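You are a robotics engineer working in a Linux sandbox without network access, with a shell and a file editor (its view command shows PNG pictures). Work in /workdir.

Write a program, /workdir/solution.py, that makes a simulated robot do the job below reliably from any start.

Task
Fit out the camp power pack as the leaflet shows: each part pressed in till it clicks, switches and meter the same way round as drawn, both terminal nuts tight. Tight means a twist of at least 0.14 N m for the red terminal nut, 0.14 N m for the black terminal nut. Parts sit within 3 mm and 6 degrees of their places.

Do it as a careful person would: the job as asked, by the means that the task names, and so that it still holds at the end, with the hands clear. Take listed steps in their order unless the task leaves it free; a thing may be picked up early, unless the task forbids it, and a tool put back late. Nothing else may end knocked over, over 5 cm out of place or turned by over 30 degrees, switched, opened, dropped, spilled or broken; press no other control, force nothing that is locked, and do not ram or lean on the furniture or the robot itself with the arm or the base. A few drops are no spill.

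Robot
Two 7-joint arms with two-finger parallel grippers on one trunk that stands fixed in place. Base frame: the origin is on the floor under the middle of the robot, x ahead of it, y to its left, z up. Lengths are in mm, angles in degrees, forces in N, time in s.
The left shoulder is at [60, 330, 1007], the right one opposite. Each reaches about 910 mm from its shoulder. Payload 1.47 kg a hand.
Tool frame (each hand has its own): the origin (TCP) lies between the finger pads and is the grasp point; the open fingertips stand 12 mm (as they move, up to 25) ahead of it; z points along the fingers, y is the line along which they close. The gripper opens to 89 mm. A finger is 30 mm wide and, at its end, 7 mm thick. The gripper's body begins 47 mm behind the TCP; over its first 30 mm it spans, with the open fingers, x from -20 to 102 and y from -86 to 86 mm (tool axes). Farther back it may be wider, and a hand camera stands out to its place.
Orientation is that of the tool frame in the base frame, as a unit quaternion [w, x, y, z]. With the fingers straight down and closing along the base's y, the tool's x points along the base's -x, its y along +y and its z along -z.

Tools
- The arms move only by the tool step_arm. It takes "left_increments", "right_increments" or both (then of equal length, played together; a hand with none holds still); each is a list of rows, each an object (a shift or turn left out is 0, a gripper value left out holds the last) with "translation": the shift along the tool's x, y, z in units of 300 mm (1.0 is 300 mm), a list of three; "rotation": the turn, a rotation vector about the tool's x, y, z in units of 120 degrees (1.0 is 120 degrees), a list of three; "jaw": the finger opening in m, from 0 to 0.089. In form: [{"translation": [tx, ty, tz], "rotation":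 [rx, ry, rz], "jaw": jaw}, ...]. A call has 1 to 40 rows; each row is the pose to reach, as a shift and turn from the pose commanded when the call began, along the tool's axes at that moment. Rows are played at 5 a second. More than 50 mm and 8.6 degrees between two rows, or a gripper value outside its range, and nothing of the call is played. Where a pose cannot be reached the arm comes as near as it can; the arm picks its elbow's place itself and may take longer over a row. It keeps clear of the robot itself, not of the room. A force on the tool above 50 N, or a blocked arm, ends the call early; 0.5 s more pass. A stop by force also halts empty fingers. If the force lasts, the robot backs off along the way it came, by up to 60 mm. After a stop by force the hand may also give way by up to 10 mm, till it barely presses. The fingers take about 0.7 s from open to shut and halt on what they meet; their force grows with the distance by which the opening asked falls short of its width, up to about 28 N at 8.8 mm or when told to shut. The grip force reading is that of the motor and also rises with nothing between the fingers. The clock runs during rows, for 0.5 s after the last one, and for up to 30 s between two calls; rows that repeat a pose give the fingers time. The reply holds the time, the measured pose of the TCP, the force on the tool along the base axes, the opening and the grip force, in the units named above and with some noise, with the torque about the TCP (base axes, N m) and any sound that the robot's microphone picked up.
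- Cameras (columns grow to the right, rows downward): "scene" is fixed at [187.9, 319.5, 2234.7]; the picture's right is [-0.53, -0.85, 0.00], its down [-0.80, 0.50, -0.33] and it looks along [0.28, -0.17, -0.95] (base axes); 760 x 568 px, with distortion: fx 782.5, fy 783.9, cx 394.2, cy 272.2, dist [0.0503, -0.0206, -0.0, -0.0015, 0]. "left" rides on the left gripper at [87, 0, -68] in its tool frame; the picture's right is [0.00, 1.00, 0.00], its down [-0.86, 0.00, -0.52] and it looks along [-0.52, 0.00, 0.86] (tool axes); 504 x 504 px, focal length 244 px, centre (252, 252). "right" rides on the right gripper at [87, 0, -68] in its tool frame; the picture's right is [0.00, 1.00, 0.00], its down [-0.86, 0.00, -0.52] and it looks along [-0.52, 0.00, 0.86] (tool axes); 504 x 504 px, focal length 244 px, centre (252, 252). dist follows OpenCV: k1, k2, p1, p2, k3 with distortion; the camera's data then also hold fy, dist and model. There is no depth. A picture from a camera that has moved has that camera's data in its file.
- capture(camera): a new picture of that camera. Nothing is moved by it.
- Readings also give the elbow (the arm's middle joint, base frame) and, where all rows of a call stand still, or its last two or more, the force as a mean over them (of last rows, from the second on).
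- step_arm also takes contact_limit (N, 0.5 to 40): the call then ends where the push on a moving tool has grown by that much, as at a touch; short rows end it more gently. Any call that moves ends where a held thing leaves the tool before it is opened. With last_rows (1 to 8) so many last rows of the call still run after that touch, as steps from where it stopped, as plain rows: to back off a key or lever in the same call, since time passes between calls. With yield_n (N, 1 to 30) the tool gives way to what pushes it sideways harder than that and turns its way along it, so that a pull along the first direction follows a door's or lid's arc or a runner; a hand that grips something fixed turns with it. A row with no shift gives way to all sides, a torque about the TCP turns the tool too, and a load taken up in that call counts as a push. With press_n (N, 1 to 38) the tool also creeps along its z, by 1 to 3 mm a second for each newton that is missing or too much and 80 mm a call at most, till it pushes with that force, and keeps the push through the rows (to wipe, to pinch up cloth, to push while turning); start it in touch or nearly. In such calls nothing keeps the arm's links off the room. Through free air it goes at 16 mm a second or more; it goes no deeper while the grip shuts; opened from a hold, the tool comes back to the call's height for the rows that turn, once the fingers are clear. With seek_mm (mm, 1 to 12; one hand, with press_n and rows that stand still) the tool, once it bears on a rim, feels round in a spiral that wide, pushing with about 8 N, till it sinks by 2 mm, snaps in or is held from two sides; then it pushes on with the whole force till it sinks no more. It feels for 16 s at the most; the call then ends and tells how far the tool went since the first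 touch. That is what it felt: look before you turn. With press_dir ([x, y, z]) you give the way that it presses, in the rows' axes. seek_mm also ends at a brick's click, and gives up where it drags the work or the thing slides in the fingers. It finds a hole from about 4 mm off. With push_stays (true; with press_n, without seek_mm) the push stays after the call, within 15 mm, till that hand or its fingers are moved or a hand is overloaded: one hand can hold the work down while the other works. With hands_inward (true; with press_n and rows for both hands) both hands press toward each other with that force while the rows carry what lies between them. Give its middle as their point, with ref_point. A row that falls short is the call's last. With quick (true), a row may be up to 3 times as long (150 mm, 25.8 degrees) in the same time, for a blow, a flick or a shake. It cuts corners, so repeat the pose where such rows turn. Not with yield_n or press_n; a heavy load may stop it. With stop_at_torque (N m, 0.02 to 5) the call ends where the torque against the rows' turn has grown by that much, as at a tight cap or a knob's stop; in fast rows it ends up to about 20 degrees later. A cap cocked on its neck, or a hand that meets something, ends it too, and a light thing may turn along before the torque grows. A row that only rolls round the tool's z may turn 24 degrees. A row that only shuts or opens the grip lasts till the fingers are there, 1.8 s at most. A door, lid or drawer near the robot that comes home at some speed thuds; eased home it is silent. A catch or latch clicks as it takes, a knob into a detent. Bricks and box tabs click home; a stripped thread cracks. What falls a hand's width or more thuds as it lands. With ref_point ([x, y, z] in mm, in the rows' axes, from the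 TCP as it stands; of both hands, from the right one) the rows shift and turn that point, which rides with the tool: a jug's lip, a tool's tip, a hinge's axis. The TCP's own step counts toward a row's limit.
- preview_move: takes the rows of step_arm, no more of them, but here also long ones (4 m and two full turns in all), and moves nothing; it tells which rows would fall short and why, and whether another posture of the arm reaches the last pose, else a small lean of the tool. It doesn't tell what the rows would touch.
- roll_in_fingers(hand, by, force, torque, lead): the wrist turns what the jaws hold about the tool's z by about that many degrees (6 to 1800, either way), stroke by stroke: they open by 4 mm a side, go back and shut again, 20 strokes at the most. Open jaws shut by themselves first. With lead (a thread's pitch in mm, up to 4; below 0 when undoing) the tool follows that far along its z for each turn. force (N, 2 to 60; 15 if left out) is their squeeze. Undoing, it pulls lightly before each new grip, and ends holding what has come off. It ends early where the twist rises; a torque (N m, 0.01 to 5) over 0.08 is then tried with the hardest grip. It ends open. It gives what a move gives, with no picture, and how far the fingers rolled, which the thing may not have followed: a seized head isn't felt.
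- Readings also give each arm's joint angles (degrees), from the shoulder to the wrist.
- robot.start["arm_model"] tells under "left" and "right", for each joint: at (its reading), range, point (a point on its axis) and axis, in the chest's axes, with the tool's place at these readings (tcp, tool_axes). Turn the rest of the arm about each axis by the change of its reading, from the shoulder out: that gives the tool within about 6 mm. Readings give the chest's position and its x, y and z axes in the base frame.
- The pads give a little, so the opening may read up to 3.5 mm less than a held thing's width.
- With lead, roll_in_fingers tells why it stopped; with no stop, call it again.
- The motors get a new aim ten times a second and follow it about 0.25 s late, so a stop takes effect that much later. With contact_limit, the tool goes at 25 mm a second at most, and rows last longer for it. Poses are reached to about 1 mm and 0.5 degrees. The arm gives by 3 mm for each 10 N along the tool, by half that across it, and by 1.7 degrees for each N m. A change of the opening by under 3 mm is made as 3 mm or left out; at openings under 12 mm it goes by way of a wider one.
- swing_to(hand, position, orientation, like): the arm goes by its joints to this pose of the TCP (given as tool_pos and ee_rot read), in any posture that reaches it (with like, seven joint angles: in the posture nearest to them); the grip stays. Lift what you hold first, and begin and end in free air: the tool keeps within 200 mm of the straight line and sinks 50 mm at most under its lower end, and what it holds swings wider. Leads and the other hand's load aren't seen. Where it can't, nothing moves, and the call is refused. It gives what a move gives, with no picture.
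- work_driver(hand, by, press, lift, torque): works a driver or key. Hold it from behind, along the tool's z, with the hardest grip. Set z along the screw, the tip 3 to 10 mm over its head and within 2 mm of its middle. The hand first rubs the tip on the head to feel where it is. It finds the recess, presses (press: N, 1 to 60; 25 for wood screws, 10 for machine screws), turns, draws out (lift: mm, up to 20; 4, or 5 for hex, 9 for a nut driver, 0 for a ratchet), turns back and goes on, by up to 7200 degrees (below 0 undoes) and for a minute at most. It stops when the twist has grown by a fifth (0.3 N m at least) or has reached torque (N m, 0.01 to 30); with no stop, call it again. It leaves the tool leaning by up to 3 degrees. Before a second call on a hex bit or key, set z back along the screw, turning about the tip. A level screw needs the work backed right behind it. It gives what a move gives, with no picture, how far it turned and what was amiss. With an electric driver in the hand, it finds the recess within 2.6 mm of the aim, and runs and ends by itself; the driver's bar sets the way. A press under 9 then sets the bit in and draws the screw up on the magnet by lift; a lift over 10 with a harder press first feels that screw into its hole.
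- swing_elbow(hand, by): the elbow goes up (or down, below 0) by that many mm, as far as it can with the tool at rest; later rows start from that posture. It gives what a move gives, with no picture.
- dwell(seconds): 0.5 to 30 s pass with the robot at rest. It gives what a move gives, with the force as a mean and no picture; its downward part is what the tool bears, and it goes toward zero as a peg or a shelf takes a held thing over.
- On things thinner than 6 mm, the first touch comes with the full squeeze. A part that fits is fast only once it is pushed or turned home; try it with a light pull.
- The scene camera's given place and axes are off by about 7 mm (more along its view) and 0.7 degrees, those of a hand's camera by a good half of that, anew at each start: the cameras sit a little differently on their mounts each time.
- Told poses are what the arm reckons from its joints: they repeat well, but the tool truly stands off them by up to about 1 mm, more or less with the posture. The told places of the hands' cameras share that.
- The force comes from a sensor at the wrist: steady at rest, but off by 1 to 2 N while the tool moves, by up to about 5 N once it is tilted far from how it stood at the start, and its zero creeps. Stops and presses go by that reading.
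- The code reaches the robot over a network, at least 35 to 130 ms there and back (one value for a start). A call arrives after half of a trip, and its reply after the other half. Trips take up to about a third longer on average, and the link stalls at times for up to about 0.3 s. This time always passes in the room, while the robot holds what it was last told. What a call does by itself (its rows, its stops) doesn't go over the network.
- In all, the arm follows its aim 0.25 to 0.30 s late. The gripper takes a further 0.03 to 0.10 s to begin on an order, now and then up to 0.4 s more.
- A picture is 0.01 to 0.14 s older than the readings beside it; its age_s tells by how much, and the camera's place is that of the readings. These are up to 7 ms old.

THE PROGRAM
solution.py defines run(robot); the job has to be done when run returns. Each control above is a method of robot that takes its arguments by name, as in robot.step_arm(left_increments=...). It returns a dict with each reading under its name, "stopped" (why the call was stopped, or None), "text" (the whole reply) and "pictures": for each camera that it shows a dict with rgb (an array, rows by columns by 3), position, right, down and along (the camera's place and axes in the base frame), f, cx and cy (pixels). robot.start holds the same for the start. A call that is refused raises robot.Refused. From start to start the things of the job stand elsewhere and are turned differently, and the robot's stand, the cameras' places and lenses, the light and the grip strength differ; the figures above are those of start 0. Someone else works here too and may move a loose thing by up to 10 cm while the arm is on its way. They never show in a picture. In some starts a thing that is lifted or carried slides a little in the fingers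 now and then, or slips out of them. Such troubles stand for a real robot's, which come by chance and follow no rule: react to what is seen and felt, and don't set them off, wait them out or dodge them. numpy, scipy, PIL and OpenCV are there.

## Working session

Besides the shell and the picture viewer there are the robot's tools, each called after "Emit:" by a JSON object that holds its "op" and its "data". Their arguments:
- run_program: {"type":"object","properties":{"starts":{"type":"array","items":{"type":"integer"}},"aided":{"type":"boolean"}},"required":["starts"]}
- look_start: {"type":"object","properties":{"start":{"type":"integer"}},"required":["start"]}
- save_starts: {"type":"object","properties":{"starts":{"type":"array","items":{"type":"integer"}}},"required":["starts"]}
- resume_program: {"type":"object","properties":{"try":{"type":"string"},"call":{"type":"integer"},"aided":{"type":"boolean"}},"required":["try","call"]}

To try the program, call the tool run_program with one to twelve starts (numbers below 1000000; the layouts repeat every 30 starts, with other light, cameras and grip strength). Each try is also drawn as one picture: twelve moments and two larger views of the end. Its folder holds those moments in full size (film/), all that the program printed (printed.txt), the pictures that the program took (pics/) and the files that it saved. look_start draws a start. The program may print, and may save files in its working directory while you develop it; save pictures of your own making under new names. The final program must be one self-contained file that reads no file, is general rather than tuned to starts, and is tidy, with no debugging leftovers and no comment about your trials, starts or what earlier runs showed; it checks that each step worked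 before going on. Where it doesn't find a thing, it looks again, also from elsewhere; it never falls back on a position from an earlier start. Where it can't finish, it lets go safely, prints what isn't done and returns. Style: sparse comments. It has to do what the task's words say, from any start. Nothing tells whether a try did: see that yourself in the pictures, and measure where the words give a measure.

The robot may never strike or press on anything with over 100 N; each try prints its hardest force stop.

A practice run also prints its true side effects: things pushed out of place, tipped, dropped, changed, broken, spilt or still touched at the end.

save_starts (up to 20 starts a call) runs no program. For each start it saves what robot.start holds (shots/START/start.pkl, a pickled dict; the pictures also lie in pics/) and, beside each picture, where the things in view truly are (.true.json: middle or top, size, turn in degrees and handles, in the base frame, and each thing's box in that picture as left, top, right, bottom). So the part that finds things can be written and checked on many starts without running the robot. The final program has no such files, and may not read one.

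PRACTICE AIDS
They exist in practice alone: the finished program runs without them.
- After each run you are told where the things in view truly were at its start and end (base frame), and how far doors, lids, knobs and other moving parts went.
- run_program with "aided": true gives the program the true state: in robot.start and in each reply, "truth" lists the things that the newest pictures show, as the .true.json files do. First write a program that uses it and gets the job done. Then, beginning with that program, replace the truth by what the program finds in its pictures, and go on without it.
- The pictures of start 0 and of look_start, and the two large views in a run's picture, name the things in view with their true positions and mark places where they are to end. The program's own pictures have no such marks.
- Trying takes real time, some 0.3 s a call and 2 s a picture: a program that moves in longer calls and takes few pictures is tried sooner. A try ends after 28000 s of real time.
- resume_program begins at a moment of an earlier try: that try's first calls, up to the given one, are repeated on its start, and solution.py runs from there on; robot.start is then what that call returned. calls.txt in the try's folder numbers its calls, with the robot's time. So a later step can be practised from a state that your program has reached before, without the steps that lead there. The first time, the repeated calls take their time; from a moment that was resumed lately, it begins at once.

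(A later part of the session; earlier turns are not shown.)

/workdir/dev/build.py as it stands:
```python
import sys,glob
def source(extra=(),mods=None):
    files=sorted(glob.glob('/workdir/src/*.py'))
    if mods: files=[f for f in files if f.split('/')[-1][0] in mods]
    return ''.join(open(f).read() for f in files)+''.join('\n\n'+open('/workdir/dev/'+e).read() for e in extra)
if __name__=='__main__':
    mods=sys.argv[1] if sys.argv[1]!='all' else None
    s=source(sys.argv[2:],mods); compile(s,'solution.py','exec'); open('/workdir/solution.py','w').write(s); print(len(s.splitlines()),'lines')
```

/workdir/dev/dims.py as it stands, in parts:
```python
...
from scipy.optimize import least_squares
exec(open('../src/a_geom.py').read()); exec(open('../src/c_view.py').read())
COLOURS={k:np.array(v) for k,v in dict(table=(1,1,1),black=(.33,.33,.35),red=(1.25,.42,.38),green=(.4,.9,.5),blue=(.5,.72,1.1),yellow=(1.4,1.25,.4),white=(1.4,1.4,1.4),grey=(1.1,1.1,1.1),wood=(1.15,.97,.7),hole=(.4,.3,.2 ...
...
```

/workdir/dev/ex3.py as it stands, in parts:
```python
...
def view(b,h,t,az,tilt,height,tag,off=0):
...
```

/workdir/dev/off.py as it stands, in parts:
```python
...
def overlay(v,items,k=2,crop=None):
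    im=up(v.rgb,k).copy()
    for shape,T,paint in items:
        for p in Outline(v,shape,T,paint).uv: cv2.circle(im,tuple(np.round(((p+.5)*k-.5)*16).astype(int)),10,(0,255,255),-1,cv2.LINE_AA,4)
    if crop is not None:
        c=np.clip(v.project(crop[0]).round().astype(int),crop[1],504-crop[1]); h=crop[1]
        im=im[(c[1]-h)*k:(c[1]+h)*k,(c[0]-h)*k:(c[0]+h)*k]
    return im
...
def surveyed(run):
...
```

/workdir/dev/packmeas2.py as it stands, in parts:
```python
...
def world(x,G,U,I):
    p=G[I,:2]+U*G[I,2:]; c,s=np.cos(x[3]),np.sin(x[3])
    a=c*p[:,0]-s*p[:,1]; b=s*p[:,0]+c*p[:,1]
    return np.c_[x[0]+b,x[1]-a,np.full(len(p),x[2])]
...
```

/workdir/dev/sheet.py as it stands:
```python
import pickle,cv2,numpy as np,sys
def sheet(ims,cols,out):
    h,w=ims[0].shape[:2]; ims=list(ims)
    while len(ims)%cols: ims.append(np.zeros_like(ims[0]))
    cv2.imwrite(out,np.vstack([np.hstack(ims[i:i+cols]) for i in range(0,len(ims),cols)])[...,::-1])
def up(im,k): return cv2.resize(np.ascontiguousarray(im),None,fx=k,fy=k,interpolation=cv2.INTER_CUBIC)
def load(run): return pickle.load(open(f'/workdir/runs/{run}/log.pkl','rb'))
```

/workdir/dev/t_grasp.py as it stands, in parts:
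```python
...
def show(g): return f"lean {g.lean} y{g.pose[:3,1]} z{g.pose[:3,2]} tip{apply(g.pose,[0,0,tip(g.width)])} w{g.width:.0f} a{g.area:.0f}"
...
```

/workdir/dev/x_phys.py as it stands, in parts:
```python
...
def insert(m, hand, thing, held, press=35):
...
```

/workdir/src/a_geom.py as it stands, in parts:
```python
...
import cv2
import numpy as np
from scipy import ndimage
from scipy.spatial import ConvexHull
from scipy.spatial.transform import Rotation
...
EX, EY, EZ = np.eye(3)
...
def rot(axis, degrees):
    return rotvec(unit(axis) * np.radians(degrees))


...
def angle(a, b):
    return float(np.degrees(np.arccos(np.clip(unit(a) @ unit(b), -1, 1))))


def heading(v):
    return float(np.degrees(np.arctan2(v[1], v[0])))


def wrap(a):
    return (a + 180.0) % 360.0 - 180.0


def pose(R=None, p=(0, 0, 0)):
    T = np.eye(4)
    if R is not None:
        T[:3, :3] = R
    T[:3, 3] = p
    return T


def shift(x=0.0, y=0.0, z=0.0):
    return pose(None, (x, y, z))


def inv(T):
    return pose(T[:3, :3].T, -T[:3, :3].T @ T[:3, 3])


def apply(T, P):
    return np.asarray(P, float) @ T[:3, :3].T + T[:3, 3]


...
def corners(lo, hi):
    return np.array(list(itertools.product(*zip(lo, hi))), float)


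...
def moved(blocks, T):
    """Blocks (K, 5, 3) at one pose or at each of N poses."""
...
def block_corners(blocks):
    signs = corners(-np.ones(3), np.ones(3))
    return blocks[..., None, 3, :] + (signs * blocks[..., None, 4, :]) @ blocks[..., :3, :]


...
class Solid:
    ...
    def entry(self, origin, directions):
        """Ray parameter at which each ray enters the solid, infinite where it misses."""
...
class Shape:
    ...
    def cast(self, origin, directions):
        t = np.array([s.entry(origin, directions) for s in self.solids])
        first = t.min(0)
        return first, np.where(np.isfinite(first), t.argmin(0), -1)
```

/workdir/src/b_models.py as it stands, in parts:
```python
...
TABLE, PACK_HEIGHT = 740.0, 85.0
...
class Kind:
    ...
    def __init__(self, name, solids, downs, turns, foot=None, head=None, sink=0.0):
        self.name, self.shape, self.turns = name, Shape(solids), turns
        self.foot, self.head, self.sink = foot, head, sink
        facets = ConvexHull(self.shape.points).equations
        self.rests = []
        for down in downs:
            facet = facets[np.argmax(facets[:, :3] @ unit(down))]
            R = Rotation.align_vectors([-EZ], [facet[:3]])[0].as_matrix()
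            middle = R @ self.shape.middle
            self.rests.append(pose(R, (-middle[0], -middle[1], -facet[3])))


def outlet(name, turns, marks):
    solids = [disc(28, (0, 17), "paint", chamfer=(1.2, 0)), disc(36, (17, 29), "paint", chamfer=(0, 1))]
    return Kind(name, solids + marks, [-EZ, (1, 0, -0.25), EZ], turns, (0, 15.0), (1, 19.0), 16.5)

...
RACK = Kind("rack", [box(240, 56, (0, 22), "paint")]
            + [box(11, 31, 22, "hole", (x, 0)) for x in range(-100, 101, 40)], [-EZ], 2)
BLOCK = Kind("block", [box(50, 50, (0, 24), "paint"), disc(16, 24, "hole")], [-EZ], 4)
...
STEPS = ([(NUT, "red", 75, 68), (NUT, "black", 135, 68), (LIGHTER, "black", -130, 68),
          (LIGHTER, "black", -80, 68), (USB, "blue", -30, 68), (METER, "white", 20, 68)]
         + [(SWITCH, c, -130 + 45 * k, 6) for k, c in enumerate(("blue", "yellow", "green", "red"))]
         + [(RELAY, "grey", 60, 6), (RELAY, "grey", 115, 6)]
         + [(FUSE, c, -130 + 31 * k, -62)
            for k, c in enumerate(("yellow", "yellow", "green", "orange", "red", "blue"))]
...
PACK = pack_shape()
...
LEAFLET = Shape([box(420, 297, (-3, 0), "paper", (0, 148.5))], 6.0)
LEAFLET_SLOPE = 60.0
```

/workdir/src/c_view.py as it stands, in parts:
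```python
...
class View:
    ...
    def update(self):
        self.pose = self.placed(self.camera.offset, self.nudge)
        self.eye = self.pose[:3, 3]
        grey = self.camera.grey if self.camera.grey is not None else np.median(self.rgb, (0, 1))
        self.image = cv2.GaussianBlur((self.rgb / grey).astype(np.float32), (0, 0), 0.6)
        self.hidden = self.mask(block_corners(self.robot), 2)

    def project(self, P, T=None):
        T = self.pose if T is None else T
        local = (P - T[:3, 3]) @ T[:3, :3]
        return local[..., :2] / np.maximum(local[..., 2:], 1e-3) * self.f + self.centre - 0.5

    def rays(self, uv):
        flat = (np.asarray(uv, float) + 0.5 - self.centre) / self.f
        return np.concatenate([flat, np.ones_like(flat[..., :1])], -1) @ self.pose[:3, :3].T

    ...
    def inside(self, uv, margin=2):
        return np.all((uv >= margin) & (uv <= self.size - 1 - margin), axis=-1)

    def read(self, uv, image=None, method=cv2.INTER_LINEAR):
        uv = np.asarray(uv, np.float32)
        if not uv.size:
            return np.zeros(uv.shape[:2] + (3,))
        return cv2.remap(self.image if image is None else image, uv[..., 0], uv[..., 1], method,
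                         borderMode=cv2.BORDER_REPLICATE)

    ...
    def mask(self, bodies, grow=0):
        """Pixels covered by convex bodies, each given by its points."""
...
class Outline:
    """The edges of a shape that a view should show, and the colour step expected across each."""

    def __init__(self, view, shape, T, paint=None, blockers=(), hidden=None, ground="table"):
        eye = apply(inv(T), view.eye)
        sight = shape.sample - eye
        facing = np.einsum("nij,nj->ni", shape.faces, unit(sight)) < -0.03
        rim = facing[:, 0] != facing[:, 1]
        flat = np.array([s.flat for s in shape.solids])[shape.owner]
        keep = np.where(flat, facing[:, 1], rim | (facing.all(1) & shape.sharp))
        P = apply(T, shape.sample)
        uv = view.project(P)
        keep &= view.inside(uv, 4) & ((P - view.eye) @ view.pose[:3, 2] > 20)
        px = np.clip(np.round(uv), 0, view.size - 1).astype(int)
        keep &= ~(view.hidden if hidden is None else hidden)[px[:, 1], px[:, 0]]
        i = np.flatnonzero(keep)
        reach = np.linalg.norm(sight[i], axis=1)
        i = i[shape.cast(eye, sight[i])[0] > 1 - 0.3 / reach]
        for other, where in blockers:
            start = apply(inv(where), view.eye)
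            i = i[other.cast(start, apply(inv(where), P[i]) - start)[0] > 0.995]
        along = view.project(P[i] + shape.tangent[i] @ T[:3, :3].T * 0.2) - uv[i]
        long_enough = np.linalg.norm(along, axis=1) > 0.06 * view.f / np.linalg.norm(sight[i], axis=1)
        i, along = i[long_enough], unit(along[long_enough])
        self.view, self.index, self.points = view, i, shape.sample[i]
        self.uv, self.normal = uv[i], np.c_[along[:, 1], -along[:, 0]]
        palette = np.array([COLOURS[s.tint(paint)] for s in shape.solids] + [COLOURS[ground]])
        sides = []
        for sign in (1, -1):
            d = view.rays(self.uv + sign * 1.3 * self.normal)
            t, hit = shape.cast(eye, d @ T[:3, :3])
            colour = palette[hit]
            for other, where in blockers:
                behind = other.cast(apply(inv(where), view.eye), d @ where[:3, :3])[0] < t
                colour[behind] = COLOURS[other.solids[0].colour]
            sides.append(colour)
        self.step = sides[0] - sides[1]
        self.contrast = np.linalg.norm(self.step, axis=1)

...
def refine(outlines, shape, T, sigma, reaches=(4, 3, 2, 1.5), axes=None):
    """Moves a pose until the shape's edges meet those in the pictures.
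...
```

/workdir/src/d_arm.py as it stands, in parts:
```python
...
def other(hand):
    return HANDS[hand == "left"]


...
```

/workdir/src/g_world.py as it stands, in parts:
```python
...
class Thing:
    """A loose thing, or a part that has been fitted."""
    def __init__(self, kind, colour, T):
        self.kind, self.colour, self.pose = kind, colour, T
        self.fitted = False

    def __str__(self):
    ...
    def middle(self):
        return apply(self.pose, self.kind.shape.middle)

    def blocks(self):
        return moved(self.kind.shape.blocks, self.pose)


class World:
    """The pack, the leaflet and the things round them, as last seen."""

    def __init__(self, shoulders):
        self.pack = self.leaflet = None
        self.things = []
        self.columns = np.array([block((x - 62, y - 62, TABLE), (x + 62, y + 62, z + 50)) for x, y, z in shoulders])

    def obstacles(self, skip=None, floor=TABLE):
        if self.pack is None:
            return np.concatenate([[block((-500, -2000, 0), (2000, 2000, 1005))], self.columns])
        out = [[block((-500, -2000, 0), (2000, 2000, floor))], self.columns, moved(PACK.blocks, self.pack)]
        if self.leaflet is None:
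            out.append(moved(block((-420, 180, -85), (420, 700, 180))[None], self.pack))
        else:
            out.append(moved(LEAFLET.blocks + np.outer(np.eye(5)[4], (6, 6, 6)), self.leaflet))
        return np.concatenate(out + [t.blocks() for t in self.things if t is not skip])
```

View /tmp/a.png

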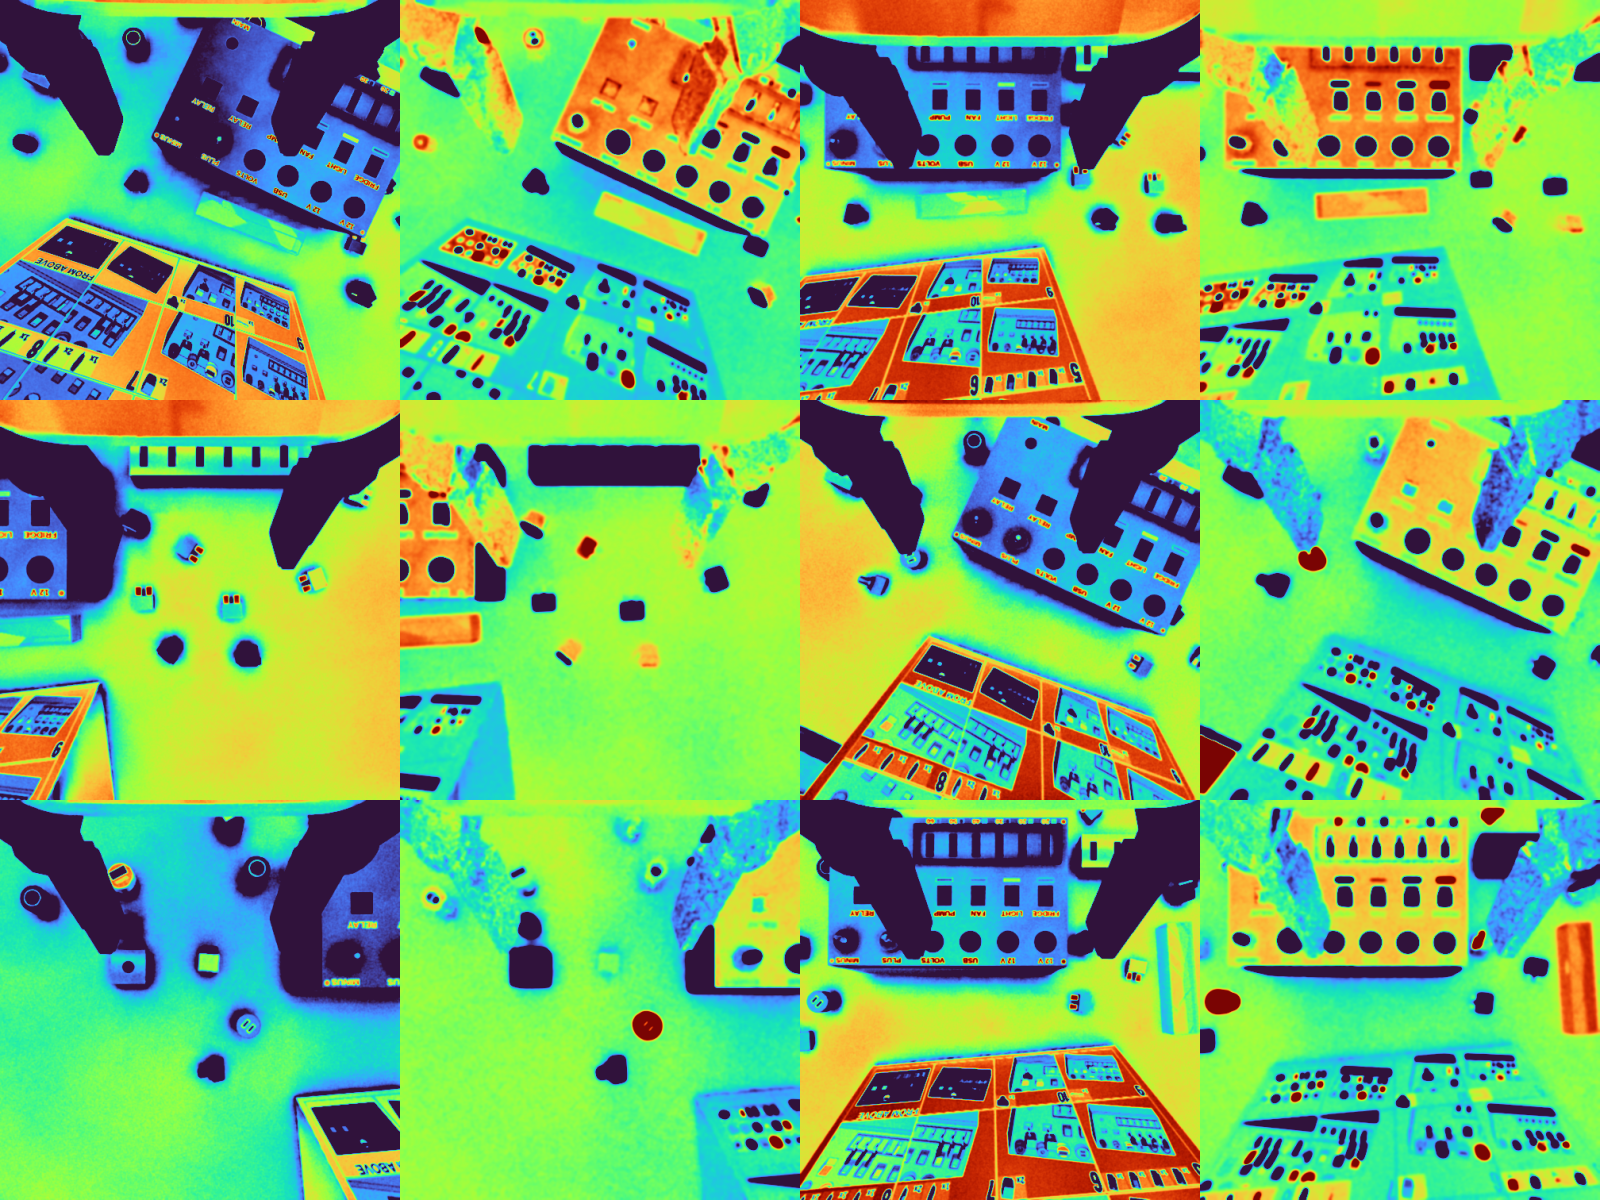

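```bash
cd /workdir; python - <<'E'
p='src/c_view.py'; s=open(p).read()
s=s.replace('paint=None, blockers=(), hidden=None, ground="table"','paint=None, hidden=None, ground="table"')
s=s.replace('''        for other, where in blockers:
            start = apply(inv(where), view.eye)
            i = i[other.cast(start, apply(inv(where), P[i]) - start)[0] > 0.995]
''','')
a=s.index('        sides = []\n'); b=s.index('        self.step = ')
s=s[:a]+'''        sides = [palette[shape.cast(eye, view.rays(self.uv + sign * 1.3 * self.normal) @ T[:3, :3])[1]]
                 for sign in (1, -1)]
'''+s[b:]
open(p,'w').write(s)
E
git init -q . 2>/dev/null; printf 'runs/\nshots/\npics/\nstart0/\n__pycache__/\n' > .gitignore; git add -A >/dev/null 2>&1; git -c user.name=a -c user.email=a@b commit -qm base; git status | head -3
cat > /tmp/t2.py <<'E'
import sys; sys.path.insert(0,'/workdir/dev')
from off import *
def ramp(x,a,b): return np.clip((x-a)/(b-a),0,1)
ims=[]
for n in (0,3,7,10):
    b,vs=surveyed(f'018_start{n}'); pack=b.world.pack
    g=np.stack(np.meshgrid(np.arange(-800,800,4.),np.arange(600,-340,-4.),-85.),-1)[:,:,0]; P=apply(pack,g)
    yes=np.zeros(g.shape[:2]); cnt=yes.copy()
    for v in vs:
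        hid=v.hidden|v.mask([apply(pack,PACK.points)],3)
        im=v.image; val=im.mean(2); sat=np.ptp(im,axis=2)/np.maximum(val,.1)
        sm=cv2.blur(val,(5,5)); busy=np.sqrt(np.maximum(cv2.blur(val*val,(7,7))-cv2.blur(val,(7,7))**2,0))
        like=((sat<.14)&(val>.7)&(val<1.25)&(busy<.035)).astype(np.float32)
        uv=v.project(P); ok=v.inside(uv)&(v.read(uv,hid.astype(np.float32))<.01)&((P-v.eye)@v.pose[:3,2]>50)&(np.linalg.norm(P-v.eye,axis=2)<700)
        yes+=ok*v.read(uv,like); cnt+=ok
    m=yes/np.maximum(cnt,1); im=np.dstack([m,m,np.where(cnt>0,m,.5)])
    ims.append(up((im*255).astype(np.uint8),2))
sheet(ims,2,'/tmp/a.png')
E
python /tmp/t2.py
```

```text
bash: git: command not found
bash: git: command not found
```

View /tmp/a.png

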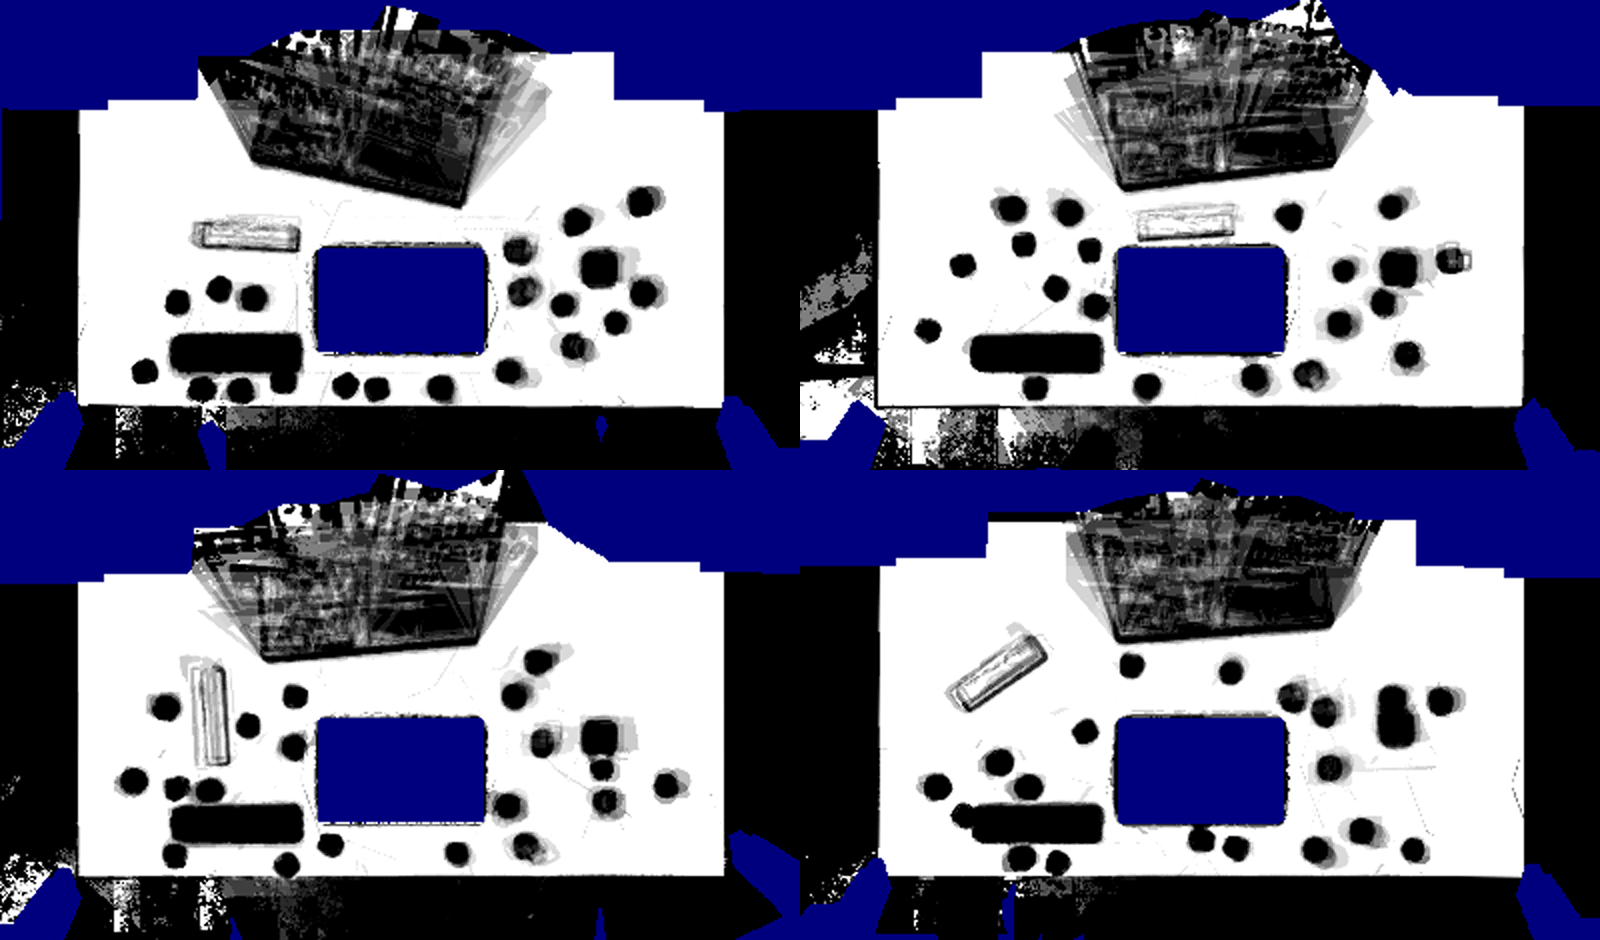

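```bash
cd /workdir; rm -f .gitignore; cp src/e_find.py /tmp/e_find_old.py; cat > src/e_stock.py <<'E'


# ---------------------------------------------------------------- finding the loose things

HUES = dict(red=(2, 8), orange=(25, 7), wood=(35, 8), yellow=(47, 8), green=(125, 25), blue=(221, 16))
KIT = {}
for _kind, _colour in [step[:2] for step in STEPS] + [(RACK, "wood"), (BLOCK, "wood")]:
    KIT.setdefault(_kind, {})[_colour] = None


def likeness(rgb):
    """How much each pixel looks like each colour, on a ground that is 1."""
    hue, sat, value = np.moveaxis(cv2.cvtColor(np.maximum(rgb, 1e-3), cv2.COLOR_RGB2HSV), -1, 0)
    blueness = (rgb[..., 2] - rgb[..., 0]) / np.maximum(value, 0.3)
    vivid, dull = ramp(sat, 0.15, 0.3) * ramp(value, 0.25, 0.45), ramp(sat, 0.28, 0.16)
    out = {name: vivid * ramp(np.abs(wrap(hue - centre)), 1.7 * width, width) for name, (centre, width) in HUES.items()}
    out["black"] = ramp(value, 0.68, 0.54) * ramp(sat * value, 0.18, 0.1)
    out["hole"] = ramp(value, 0.75, 0.55)
    out["white"] = out["grey"] = dull * ramp(value, 0.35, 0.5) * (0.75 + ramp(np.abs(value - 1), 0.03, 0.07) / 4)
    out["clear"] = ramp(blueness, 0.02, 0.05) * dull * ramp(value, 0.6, 0.72)
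    out["bright"] = dull * ramp(value, 1.05, 1.12)
    out["bare"] = ramp(sat, 0.2, 0.1) * ramp(value, 0.54, 0.68) * (1 - out["bright"])
    return out


def gains(rgb):
    """For each colour, how much better it explains each pixel than the bare ground does."""
    like = likeness(rgb)
    out = {name: 1.25 * value - 0.25 - 0.75 * like["bare"] - 0.25 * like["bare"] * value
           for name, value in like.items()}
    out["clear"] = like["bare"] * (2 * like["clear"] - 1)
    return out


class Sight:
    """A view of the table, evened out so that the bare table is 1 all over."""

    def __init__(self, view, world):
        self.view = view
        self.hidden = view.hidden | ~view.mask([world.table]) | view.mask(world.fixtures(), 3)
        small = cv2.resize(view.image, None, fx=1 / 6, fy=1 / 6, interpolation=cv2.INTER_AREA)
        shown = cv2.resize(np.float32(self.hidden), small.shape[1::-1], interpolation=cv2.INTER_AREA) == 0
        light = np.ones(3, np.float32)
        for tint, dark, blur in ((0.1, 0.7, 40), (0.035, 0.85, 12), (0.025, 0.9, 5), (0.02, 0.92, 4)):
            ratio = small / light
            value = ratio.mean(2)
            bare = np.float32(shown & (np.ptp(ratio, axis=2) < tint) & (value > dark) & (value * dark < 1))[..., None]
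            light = ((cv2.GaussianBlur(small * bare, (0, 0), blur) + 0.01 * light)
                     / (cv2.GaussianBlur(bare, (0, 0), blur)[..., None] + 0.01))
        self.image = view.image / cv2.resize(light, view.image.shape[1::-1])
        self.taken = {}

    def covered(self, but=None):
        return np.any([self.hidden] + [mask for thing, mask in self.taken.items() if thing is not but], 0)

    def take(self, thing):
        grow = 2 + int(1.5 * self.view.f / np.linalg.norm(thing.middle - self.view.eye))
        self.taken[thing] = self.view.mask(thing.bodies(), grow)

    def sample(self, P, but=None):
        """Colours at points, and which of the points are shown."""
        return self.view.read(self.view.project(P), self.image), self.view.shows(P, self.covered(but))


def best_sights(sights, spot, radius, but=None, count=3):
    """The views that show a spot best."""
    P = square(spot, 4, radius / 4)
    worth = np.array([s.view.shows(P, s.covered(but)).mean() ** 2 / np.sum((s.view.eye - spot) ** 2) for s in sights])
    return [sights[k] for k in np.argsort(-worth)[:count] if worth[k] > 0.15 * worth.max()]


def labels(view, shape, T, P):
    """Which solid a view should show at each of the points."""
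    return shape.cast(apply(inv(T), view.eye), (P.reshape(-1, 3) - view.eye) @ T[:3, :3])[1]


def match(sights, kind, colours, spot, but=None):
    """Rough resting poses of a kind near a spot, the best first, as things."""
    shape = kind.shape
    cell, half, reach = kind.radius / 15, 21, 12
    centre = np.array([*spot[:2], TABLE + 12])
    poses = [pose(rot(EZ, yaw), (*spot[:2], TABLE)) @ rest for rest, yaw in kind.ways]
    scores = np.zeros((len(colours), len(poses), (2 * reach + 1) ** 2), np.float32)
    for sight in sights:
        rgb, shown = sight.sample(square(centre, half + reach, cell), but)
        gain = gains(rgb)
        seen = np.array([labels(sight.view, shape, T, square(centre, half, cell)) for T in poses])
        for name in {s.colour for s in shape.solids}:
            template = np.float32(np.isin(seen, [i for i, s in enumerate(shape.solids) if s.colour == name]))
            for k, colour in enumerate(colours) if name == "paint" else [(slice(None), name)]:
                windows = sliding_window_view(np.float32(gain[colour] * shown), (2 * half + 1,) * 2)
                scores[k] += template @ windows.reshape(scores.shape[2], -1).T
    scores *= np.array([1.0 if rest is kind.rests[0] else 0.97 for rest, _ in kind.ways])[:, None] * cell ** 2
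    k, way, at = np.unravel_index(np.argmax(scores), scores.shape)
    step = square(np.zeros(3), reach, cell).reshape(-1, 3)[at]
    return float(scores[k, way, at]), Thing(kind, colours[k], shift(*step) @ poses[way])


def explained(sights, thing, but=None):
    """The area that a thing explains better than the bare table does, and the area it should show."""
    cell = thing.kind.radius / 24
    P = square(thing.middle, 36, cell)
    total = area = 0.0
    for sight in sights:
        rgb, shown = sight.sample(P, but)
        gain, seen = gains(rgb), labels(sight.view, thing.kind.shape, thing.pose, P).reshape(shown.shape)
        for i, solid in enumerate(thing.kind.shape.solids):
            total += gain[solid.tint(thing.colour)][shown & (seen == i)].sum()
        area += (shown & (seen >= 0)).sum()
    return total * cell ** 2, area * cell ** 2


def settle(sights, thing, but=None):
    """Fits a resting thing's pose to its edges."""
    shape, hidden = thing.kind.shape, [s.covered(but) for s in sights]
    nearest = min(np.linalg.norm(s.view.eye - thing.middle) for s in sights)
    first = float(np.clip((2 + thing.kind.radius / 30) * sights[0].view.f / nearest, 2.5, 7))
    thing.pose = refine(lambda T: [Outline(s.view, shape, T, thing.colour, h) for s, h in zip(sights, hidden)],
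                        shape, thing.pose, (2, 2, 0.01, 0.01, 0.01, 8), np.geomspace(first, 1.5, 4))
    return thing


def identify(sights, spot, kinds, but=None):
    """The thing that best explains what the views show at a spot, if any does."""
    found = sorted((match(sights, kind, list(colours), spot, but) for kind, colours in kinds.items()),
                   key=lambda entry: -entry[0])
    best = None
    for score, thing in found[:3]:
        if score > 0.7 * found[0][0]:
            if np.linalg.norm(thing.middle[:2] - spot[:2]) > 12:
                thing = match(sights, thing.kind, list(kinds[thing.kind]), thing.middle, but)[1]
            gain, area = explained(sights, settle(sights, thing, but), but)
            if area > 150 and gain > 0.2 * area and (best is None or gain > best[0]):
                best, thing.fit = (gain, thing), gain / area
    return best and best[1]


def discover(sights, centre, radius):
    """Finds the things round a spot that are not accounted for yet."""
    cell = 3.0
    P = square((*centre[:2], TABLE + 10), int(radius / cell), cell)
    likes, weights = [], []
    for sight in sights:
        rgb, shown = sight.sample(P)
        like = likeness(rgb)
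        like["white"] = like["bright"]
        likes.append(np.float16([like[name] for name in SEEDS]))
        weights.append(shown * np.float32((300 / np.linalg.norm(P - sight.view.eye, axis=2)) ** 4))
    total = np.maximum(sum(weights), 0.3)
    tried, found = np.zeros(total.shape, bool), []
    maps = None
    while True:
        if maps is None:
            maps = sum(like * (w * s.view.shows(P, s.covered())) for like, w, s in zip(likes, weights, sights)) / total
            maps = ndimage.gaussian_filter(maps, (0, 2, 2))
        strength = maps.sum(0) * ~tried
        at = np.unravel_index(np.argmax(strength), strength.shape)
        if strength[at] < 0.35:
            return found
        present = {name for name, value in zip(SEEDS, maps[(slice(None), *at)]) if value > 0.2 * strength[at]}
        kinds = {kind: colours for kind, colours in KIT.items()
                 if present & {s.tint(c) for s in kind.shape.solids for c in colours if not s.flat}}
        tried |= np.linalg.norm(P - P[at], axis=2) < 14
        chosen = best_sights(sights, P[at], 30)
        thing = identify(chosen, P[at], kinds) if chosen and kinds else None
        if thing:
            found.append(thing)
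            maps = None
            for sight in sights:
                sight.take(thing)


SEEDS = list(HUES) + ["black", "white", "clear"]
E
python - <<'E'
p='/workdir/src/a_geom.py'; s=open(p).read()
s=s.replace('import numpy as np\n','import numpy as np\nfrom numpy.lib.stride_tricks import sliding_window_view\n')
s=s.replace('def pose(R=None','''def ramp(x, zero, one):
    return np.clip((x - zero) / (one - zero), 0, 1)


def square(centre, count, cell):
    """A level grid of points, `count` cells to each side of its centre."""
    steps = np.arange(-count, count + 1) * cell
    return np.stack(np.meshgrid(steps, steps, 0.0), -1)[:, :, 0] + centre


def pose(R=None''')
open(p,'w').write(s)
p='/workdir/src/b_models.py'; s=open(p).read()
s=s.replace('''            self.rests.append(pose(R, (-middle[0], -middle[1], -facet[3])))
''','''            self.rests.append(pose(R, (-middle[0], -middle[1], -facet[3])))
        self.radius = float(np.linalg.norm(self.shape.points - self.shape.middle, axis=1).max())
        self.ways = [(rest, yaw) for rest in self.rests
                     for yaw in np.arange(0, 360 / (turns or 360) if abs(rest[2, 2]) > 0.99 else 360,
                                          15 if self.radius < 50 else 5)]
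''')
open(p,'w').write(s)
p='/workdir/src/c_view.py'; s=open(p).read()
s=s.replace('''    def read(self''','''    def shows(self, P, hidden):
        uv = self.project(P)
        px = np.clip(np.round(uv), 0, self.size - 1).astype(int)
        return self.inside(uv, 4) & ((P - self.eye) @ self.pose[:3, 2] > 20) & ~hidden[px[..., 1], px[..., 0]]

    def read(self''')
a=s.index('        keep &= view.inside(uv, 4)'); b=s.index('        i = np.flatnonzero(keep)')
s=s[:a]+'        keep &= view.shows(P, view.hidden if hidden is None else hidden)\n'+s[b:]
open(p,'w').write(s)
p='/workdir/src/e_find.py'; s=open(p).read()
s+='''

def learn_grey(views, pack):
    """Scales each camera's colours by those of the table round the pack."""
    P = square((*pack[:2, 3], TABLE), 30, 12.0)
    for camera in {v.camera for v in views}:
        mine = [v for v in views if v.camera is camera]
        camera.grey = np.median(np.vstack([
            v.read(v.project(P), v.rgb)[v.shows(P, v.hidden | v.mask([apply(pack, PACK.points)], 4))] for v in mine]), 0)
        for view in mine:
            view.update()


def find_table(views, pack):
    """The outline of the table, and the leaflet's pose from the lower edge that it stands on."""
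    cell, count = 4.0, 200
    frame = pack @ shift(0, 100, TABLE - pack[2, 3])
    P = apply(frame, square(np.zeros(3), count, cell))
    bare = seen = 0.0
    for view in views:
        value = view.image.mean(2)
        busy = cv2.blur(value ** 2, (5, 5)) - cv2.blur(value, (5, 5)) ** 2 > 0.035 ** 2
        plain = (np.ptp(view.image, axis=2) < 0.14 * value) & (value > 0.7) & (value < 1.25) & ~busy
        shown = view.shows(P, view.hidden | view.mask([apply(pack, PACK.points)], 3))
        shown &= np.linalg.norm(P - view.eye, axis=2) < 700
        bare, seen = bare + shown * view.read(view.project(P), np.float32(plain)), seen + shown
    bare = bare / np.maximum(seen, 1)
    parts = ndimage.label(ndimage.binary_opening(bare > 0.7, np.ones((7, 7))))[0]
    top = parts == 1 + np.argmax(np.bincount(parts.ravel(), minlength=2)[1:])
    outline = cv2.boxPoints(cv2.minAreaRect(np.float32(np.argwhere(top)[:, ::-1])))
    inside = cv2.fillConvexPoly(np.zeros(top.shape, np.uint8), np.int32(np.round(outline)), 1)
    evidence = np.float32((bare - 0.5) * (seen > 0) * cv2.erode(inside, np.ones((5, 5), np.uint8)))
    x, y = np.meshgrid(np.arange(-64, 65) * cell, np.arange(-12, 13) * cell)
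    template = np.float32((y < -10) | (np.abs(x) > 222 + np.maximum(y, 0))) - ((np.abs(x) < 210) & (y > 0))
    best = (-np.inf, None)
    for yaw in np.arange(-45, 45, 1.5):
        turned = cv2.warpAffine(evidence, cv2.getRotationMatrix2D((count, count), yaw, 1), evidence.shape)
        _, score, _, at = cv2.minMaxLoc(cv2.matchTemplate(turned, template, cv2.TM_CCORR))
        if score > best[0]:
            best = (score, frame @ pose(rot(EZ, yaw)) @ shift(*((np.add(at, (64, 12)) - count) * cell)))
    leaflet = best[1] @ pose(rot(EX, LEAFLET_SLOPE), (0, 0, 3))
    leaflet = refine(lambda T: [Outline(v, LEAFLET, T) for v in views], LEAFLET, leaflet,
                     (5, 5, 2, 2, 0.1, 2), (6, 4, 3, 2), best[1][:3, :3])
    return apply(frame, np.c_[(outline - count) * cell, np.zeros(4)]), leaflet, best[0] / np.abs(template).sum() * 2
'''
open(p,'w').write(s)
p='/workdir/src/g_world.py'; s=open(p).read()
s=s.replace('''        self.fitted = False
''','''        self.fitted, self.fit = False, 0.0
''')
s=s.replace('''    def blocks(self):
        return moved(self.kind.shape.blocks, self.pose)
''','''    def blocks(self):
        return moved(self.kind.shape.blocks, self.pose)

    def bodies(self):
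        return [apply(self.pose, s.points) for s in self.kind.shape.solids if not s.flat]
''')
s=s.replace('self.pack = self.leaflet = None','self.pack = self.leaflet = self.table = None')
s=s.replace('''    def obstacles(''','''    def fixtures(self):
        """Convex bodies that hide the table."""
        sheet = apply(self.leaflet, corners((-214, -4, -3), (214, 300, 0)))
        under = apply(self.leaflet, corners((-214, 0, 0), (214, 430, 0))) * (1, 1, 0) + TABLE * EZ
        case = apply(self.pack, corners((-162, -102, -PACK_HEIGHT), (162, 102, 0)))
        return ([np.vstack([sheet, under]), case] + list(block_corners(moved(PACK.blocks[1:], self.pack)))
                + [body for t in self.things if t.fitted for body in t.bodies()])

    def obstacles(''')
open(p,'w').write(s)
E
cat > dev/t_table.py <<'E'
from off import *
ims=[]
for n in range(12):
    b,vs=surveyed(f'018_start{n}'); pack=b.world.pack; t=time.time()
    g=[c.grey.copy() for c in b.cameras.values()]; learn_grey(vs,pack)
    table,leaf,sc=find_table(vs,pack); L=inv(pack)@leaf
    print(n,g[0],b.cameras['left'].grey,apply(inv(pack),table)[:,:2].round().ravel(),L[:3,3].round(),round(heading(L[:3,0]),1),round(90-angle(L[:3,1],EZ),1),round(sc,2),round(time.time()-t,1))
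    if n<6: ims+=[overlay(vs[i],[(LEAFLET,leaf,None)],1)[::-1,::-1] for i in (0,14)]
sheet(ims,4,'/tmp/a.png')
E
cd dev; python t_table.py
```

```text
0 [140. 139. 135.] [134. 133. 128.] [-644. -212.  644. -212.  644.  492. -644.  492.] [-86. 238. -80.] -12.4 60.1 0.9 1.0
1 [159. 153. 148.] [155. 149. 144.] [-646. -208.  644. -213.  646.  496. -644.  501.] [-12. 271. -80.] 7.5 60.6 0.77 1.0
2 [187. 176. 166.] [183. 172. 162.] [-644. -208.  644. -208.  644.  500. -644.  500.] [102. 269. -80.] 1.0 60.4 0.85 1.0
3 [170. 164. 164.] [166. 160. 160.] [-646. -208.  644. -213.  646.  493. -644.  497.] [ 64. 251. -80.] 6.9 59.9 0.8 1.0
4 [153. 149. 150.] [148. 144. 144.] [-647.  493. -644. -212.  646. -208.  644.  498.] [-84. 285. -79.] 3.1 60.0 0.85 1.0
5 [176. 177. 170.] [173. 174. 166.] [-644. -212.  644. -212.  644.  496. -644.  496.] [ 30. 293. -80.] -0.6 59.8 0.77 1.0
6 [156. 158. 155.] [155. 156. 153.] [-644. -216.  644. -216.  644.  496. -644.  496.] [147. 243. -80.] 10.4 60.1 0.81 1.0
7 [151. 151. 144.] [149. 148. 141.] [-644. -208.  644. -208.  644.  488. -644.  488.] [-59. 241. -80.] 5.1 60.4 0.74 1.0
8 [171. 171. 167.] [171. 170. 165.] [-793.  445. -761. -271.  667. -205.  634.  511.] [-96. 258. -80.] 7.9 60.1 0.79 1.0
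9 [192. 182. 176.] [192. 180. 173.] [-646. -208.  644. -213.  647.  493. -644.  498.] [ 76. 248. -79.] -11.1 60.0 0.81 1.1
10 [150. 151. 147.] [148. 149. 145.] [-644. -212.  644. -212.  644.  496. -644.  496.] [ 46. 276. -79.] 4.4 60.0 0.77 1.0
11 [164. 159. 148.] [159. 153. 142.] [-646. -208.  644. -213.  646.  492. -644.  497.] [  2. 230. -80.] -2.0 60.3 0.85 1.1
```

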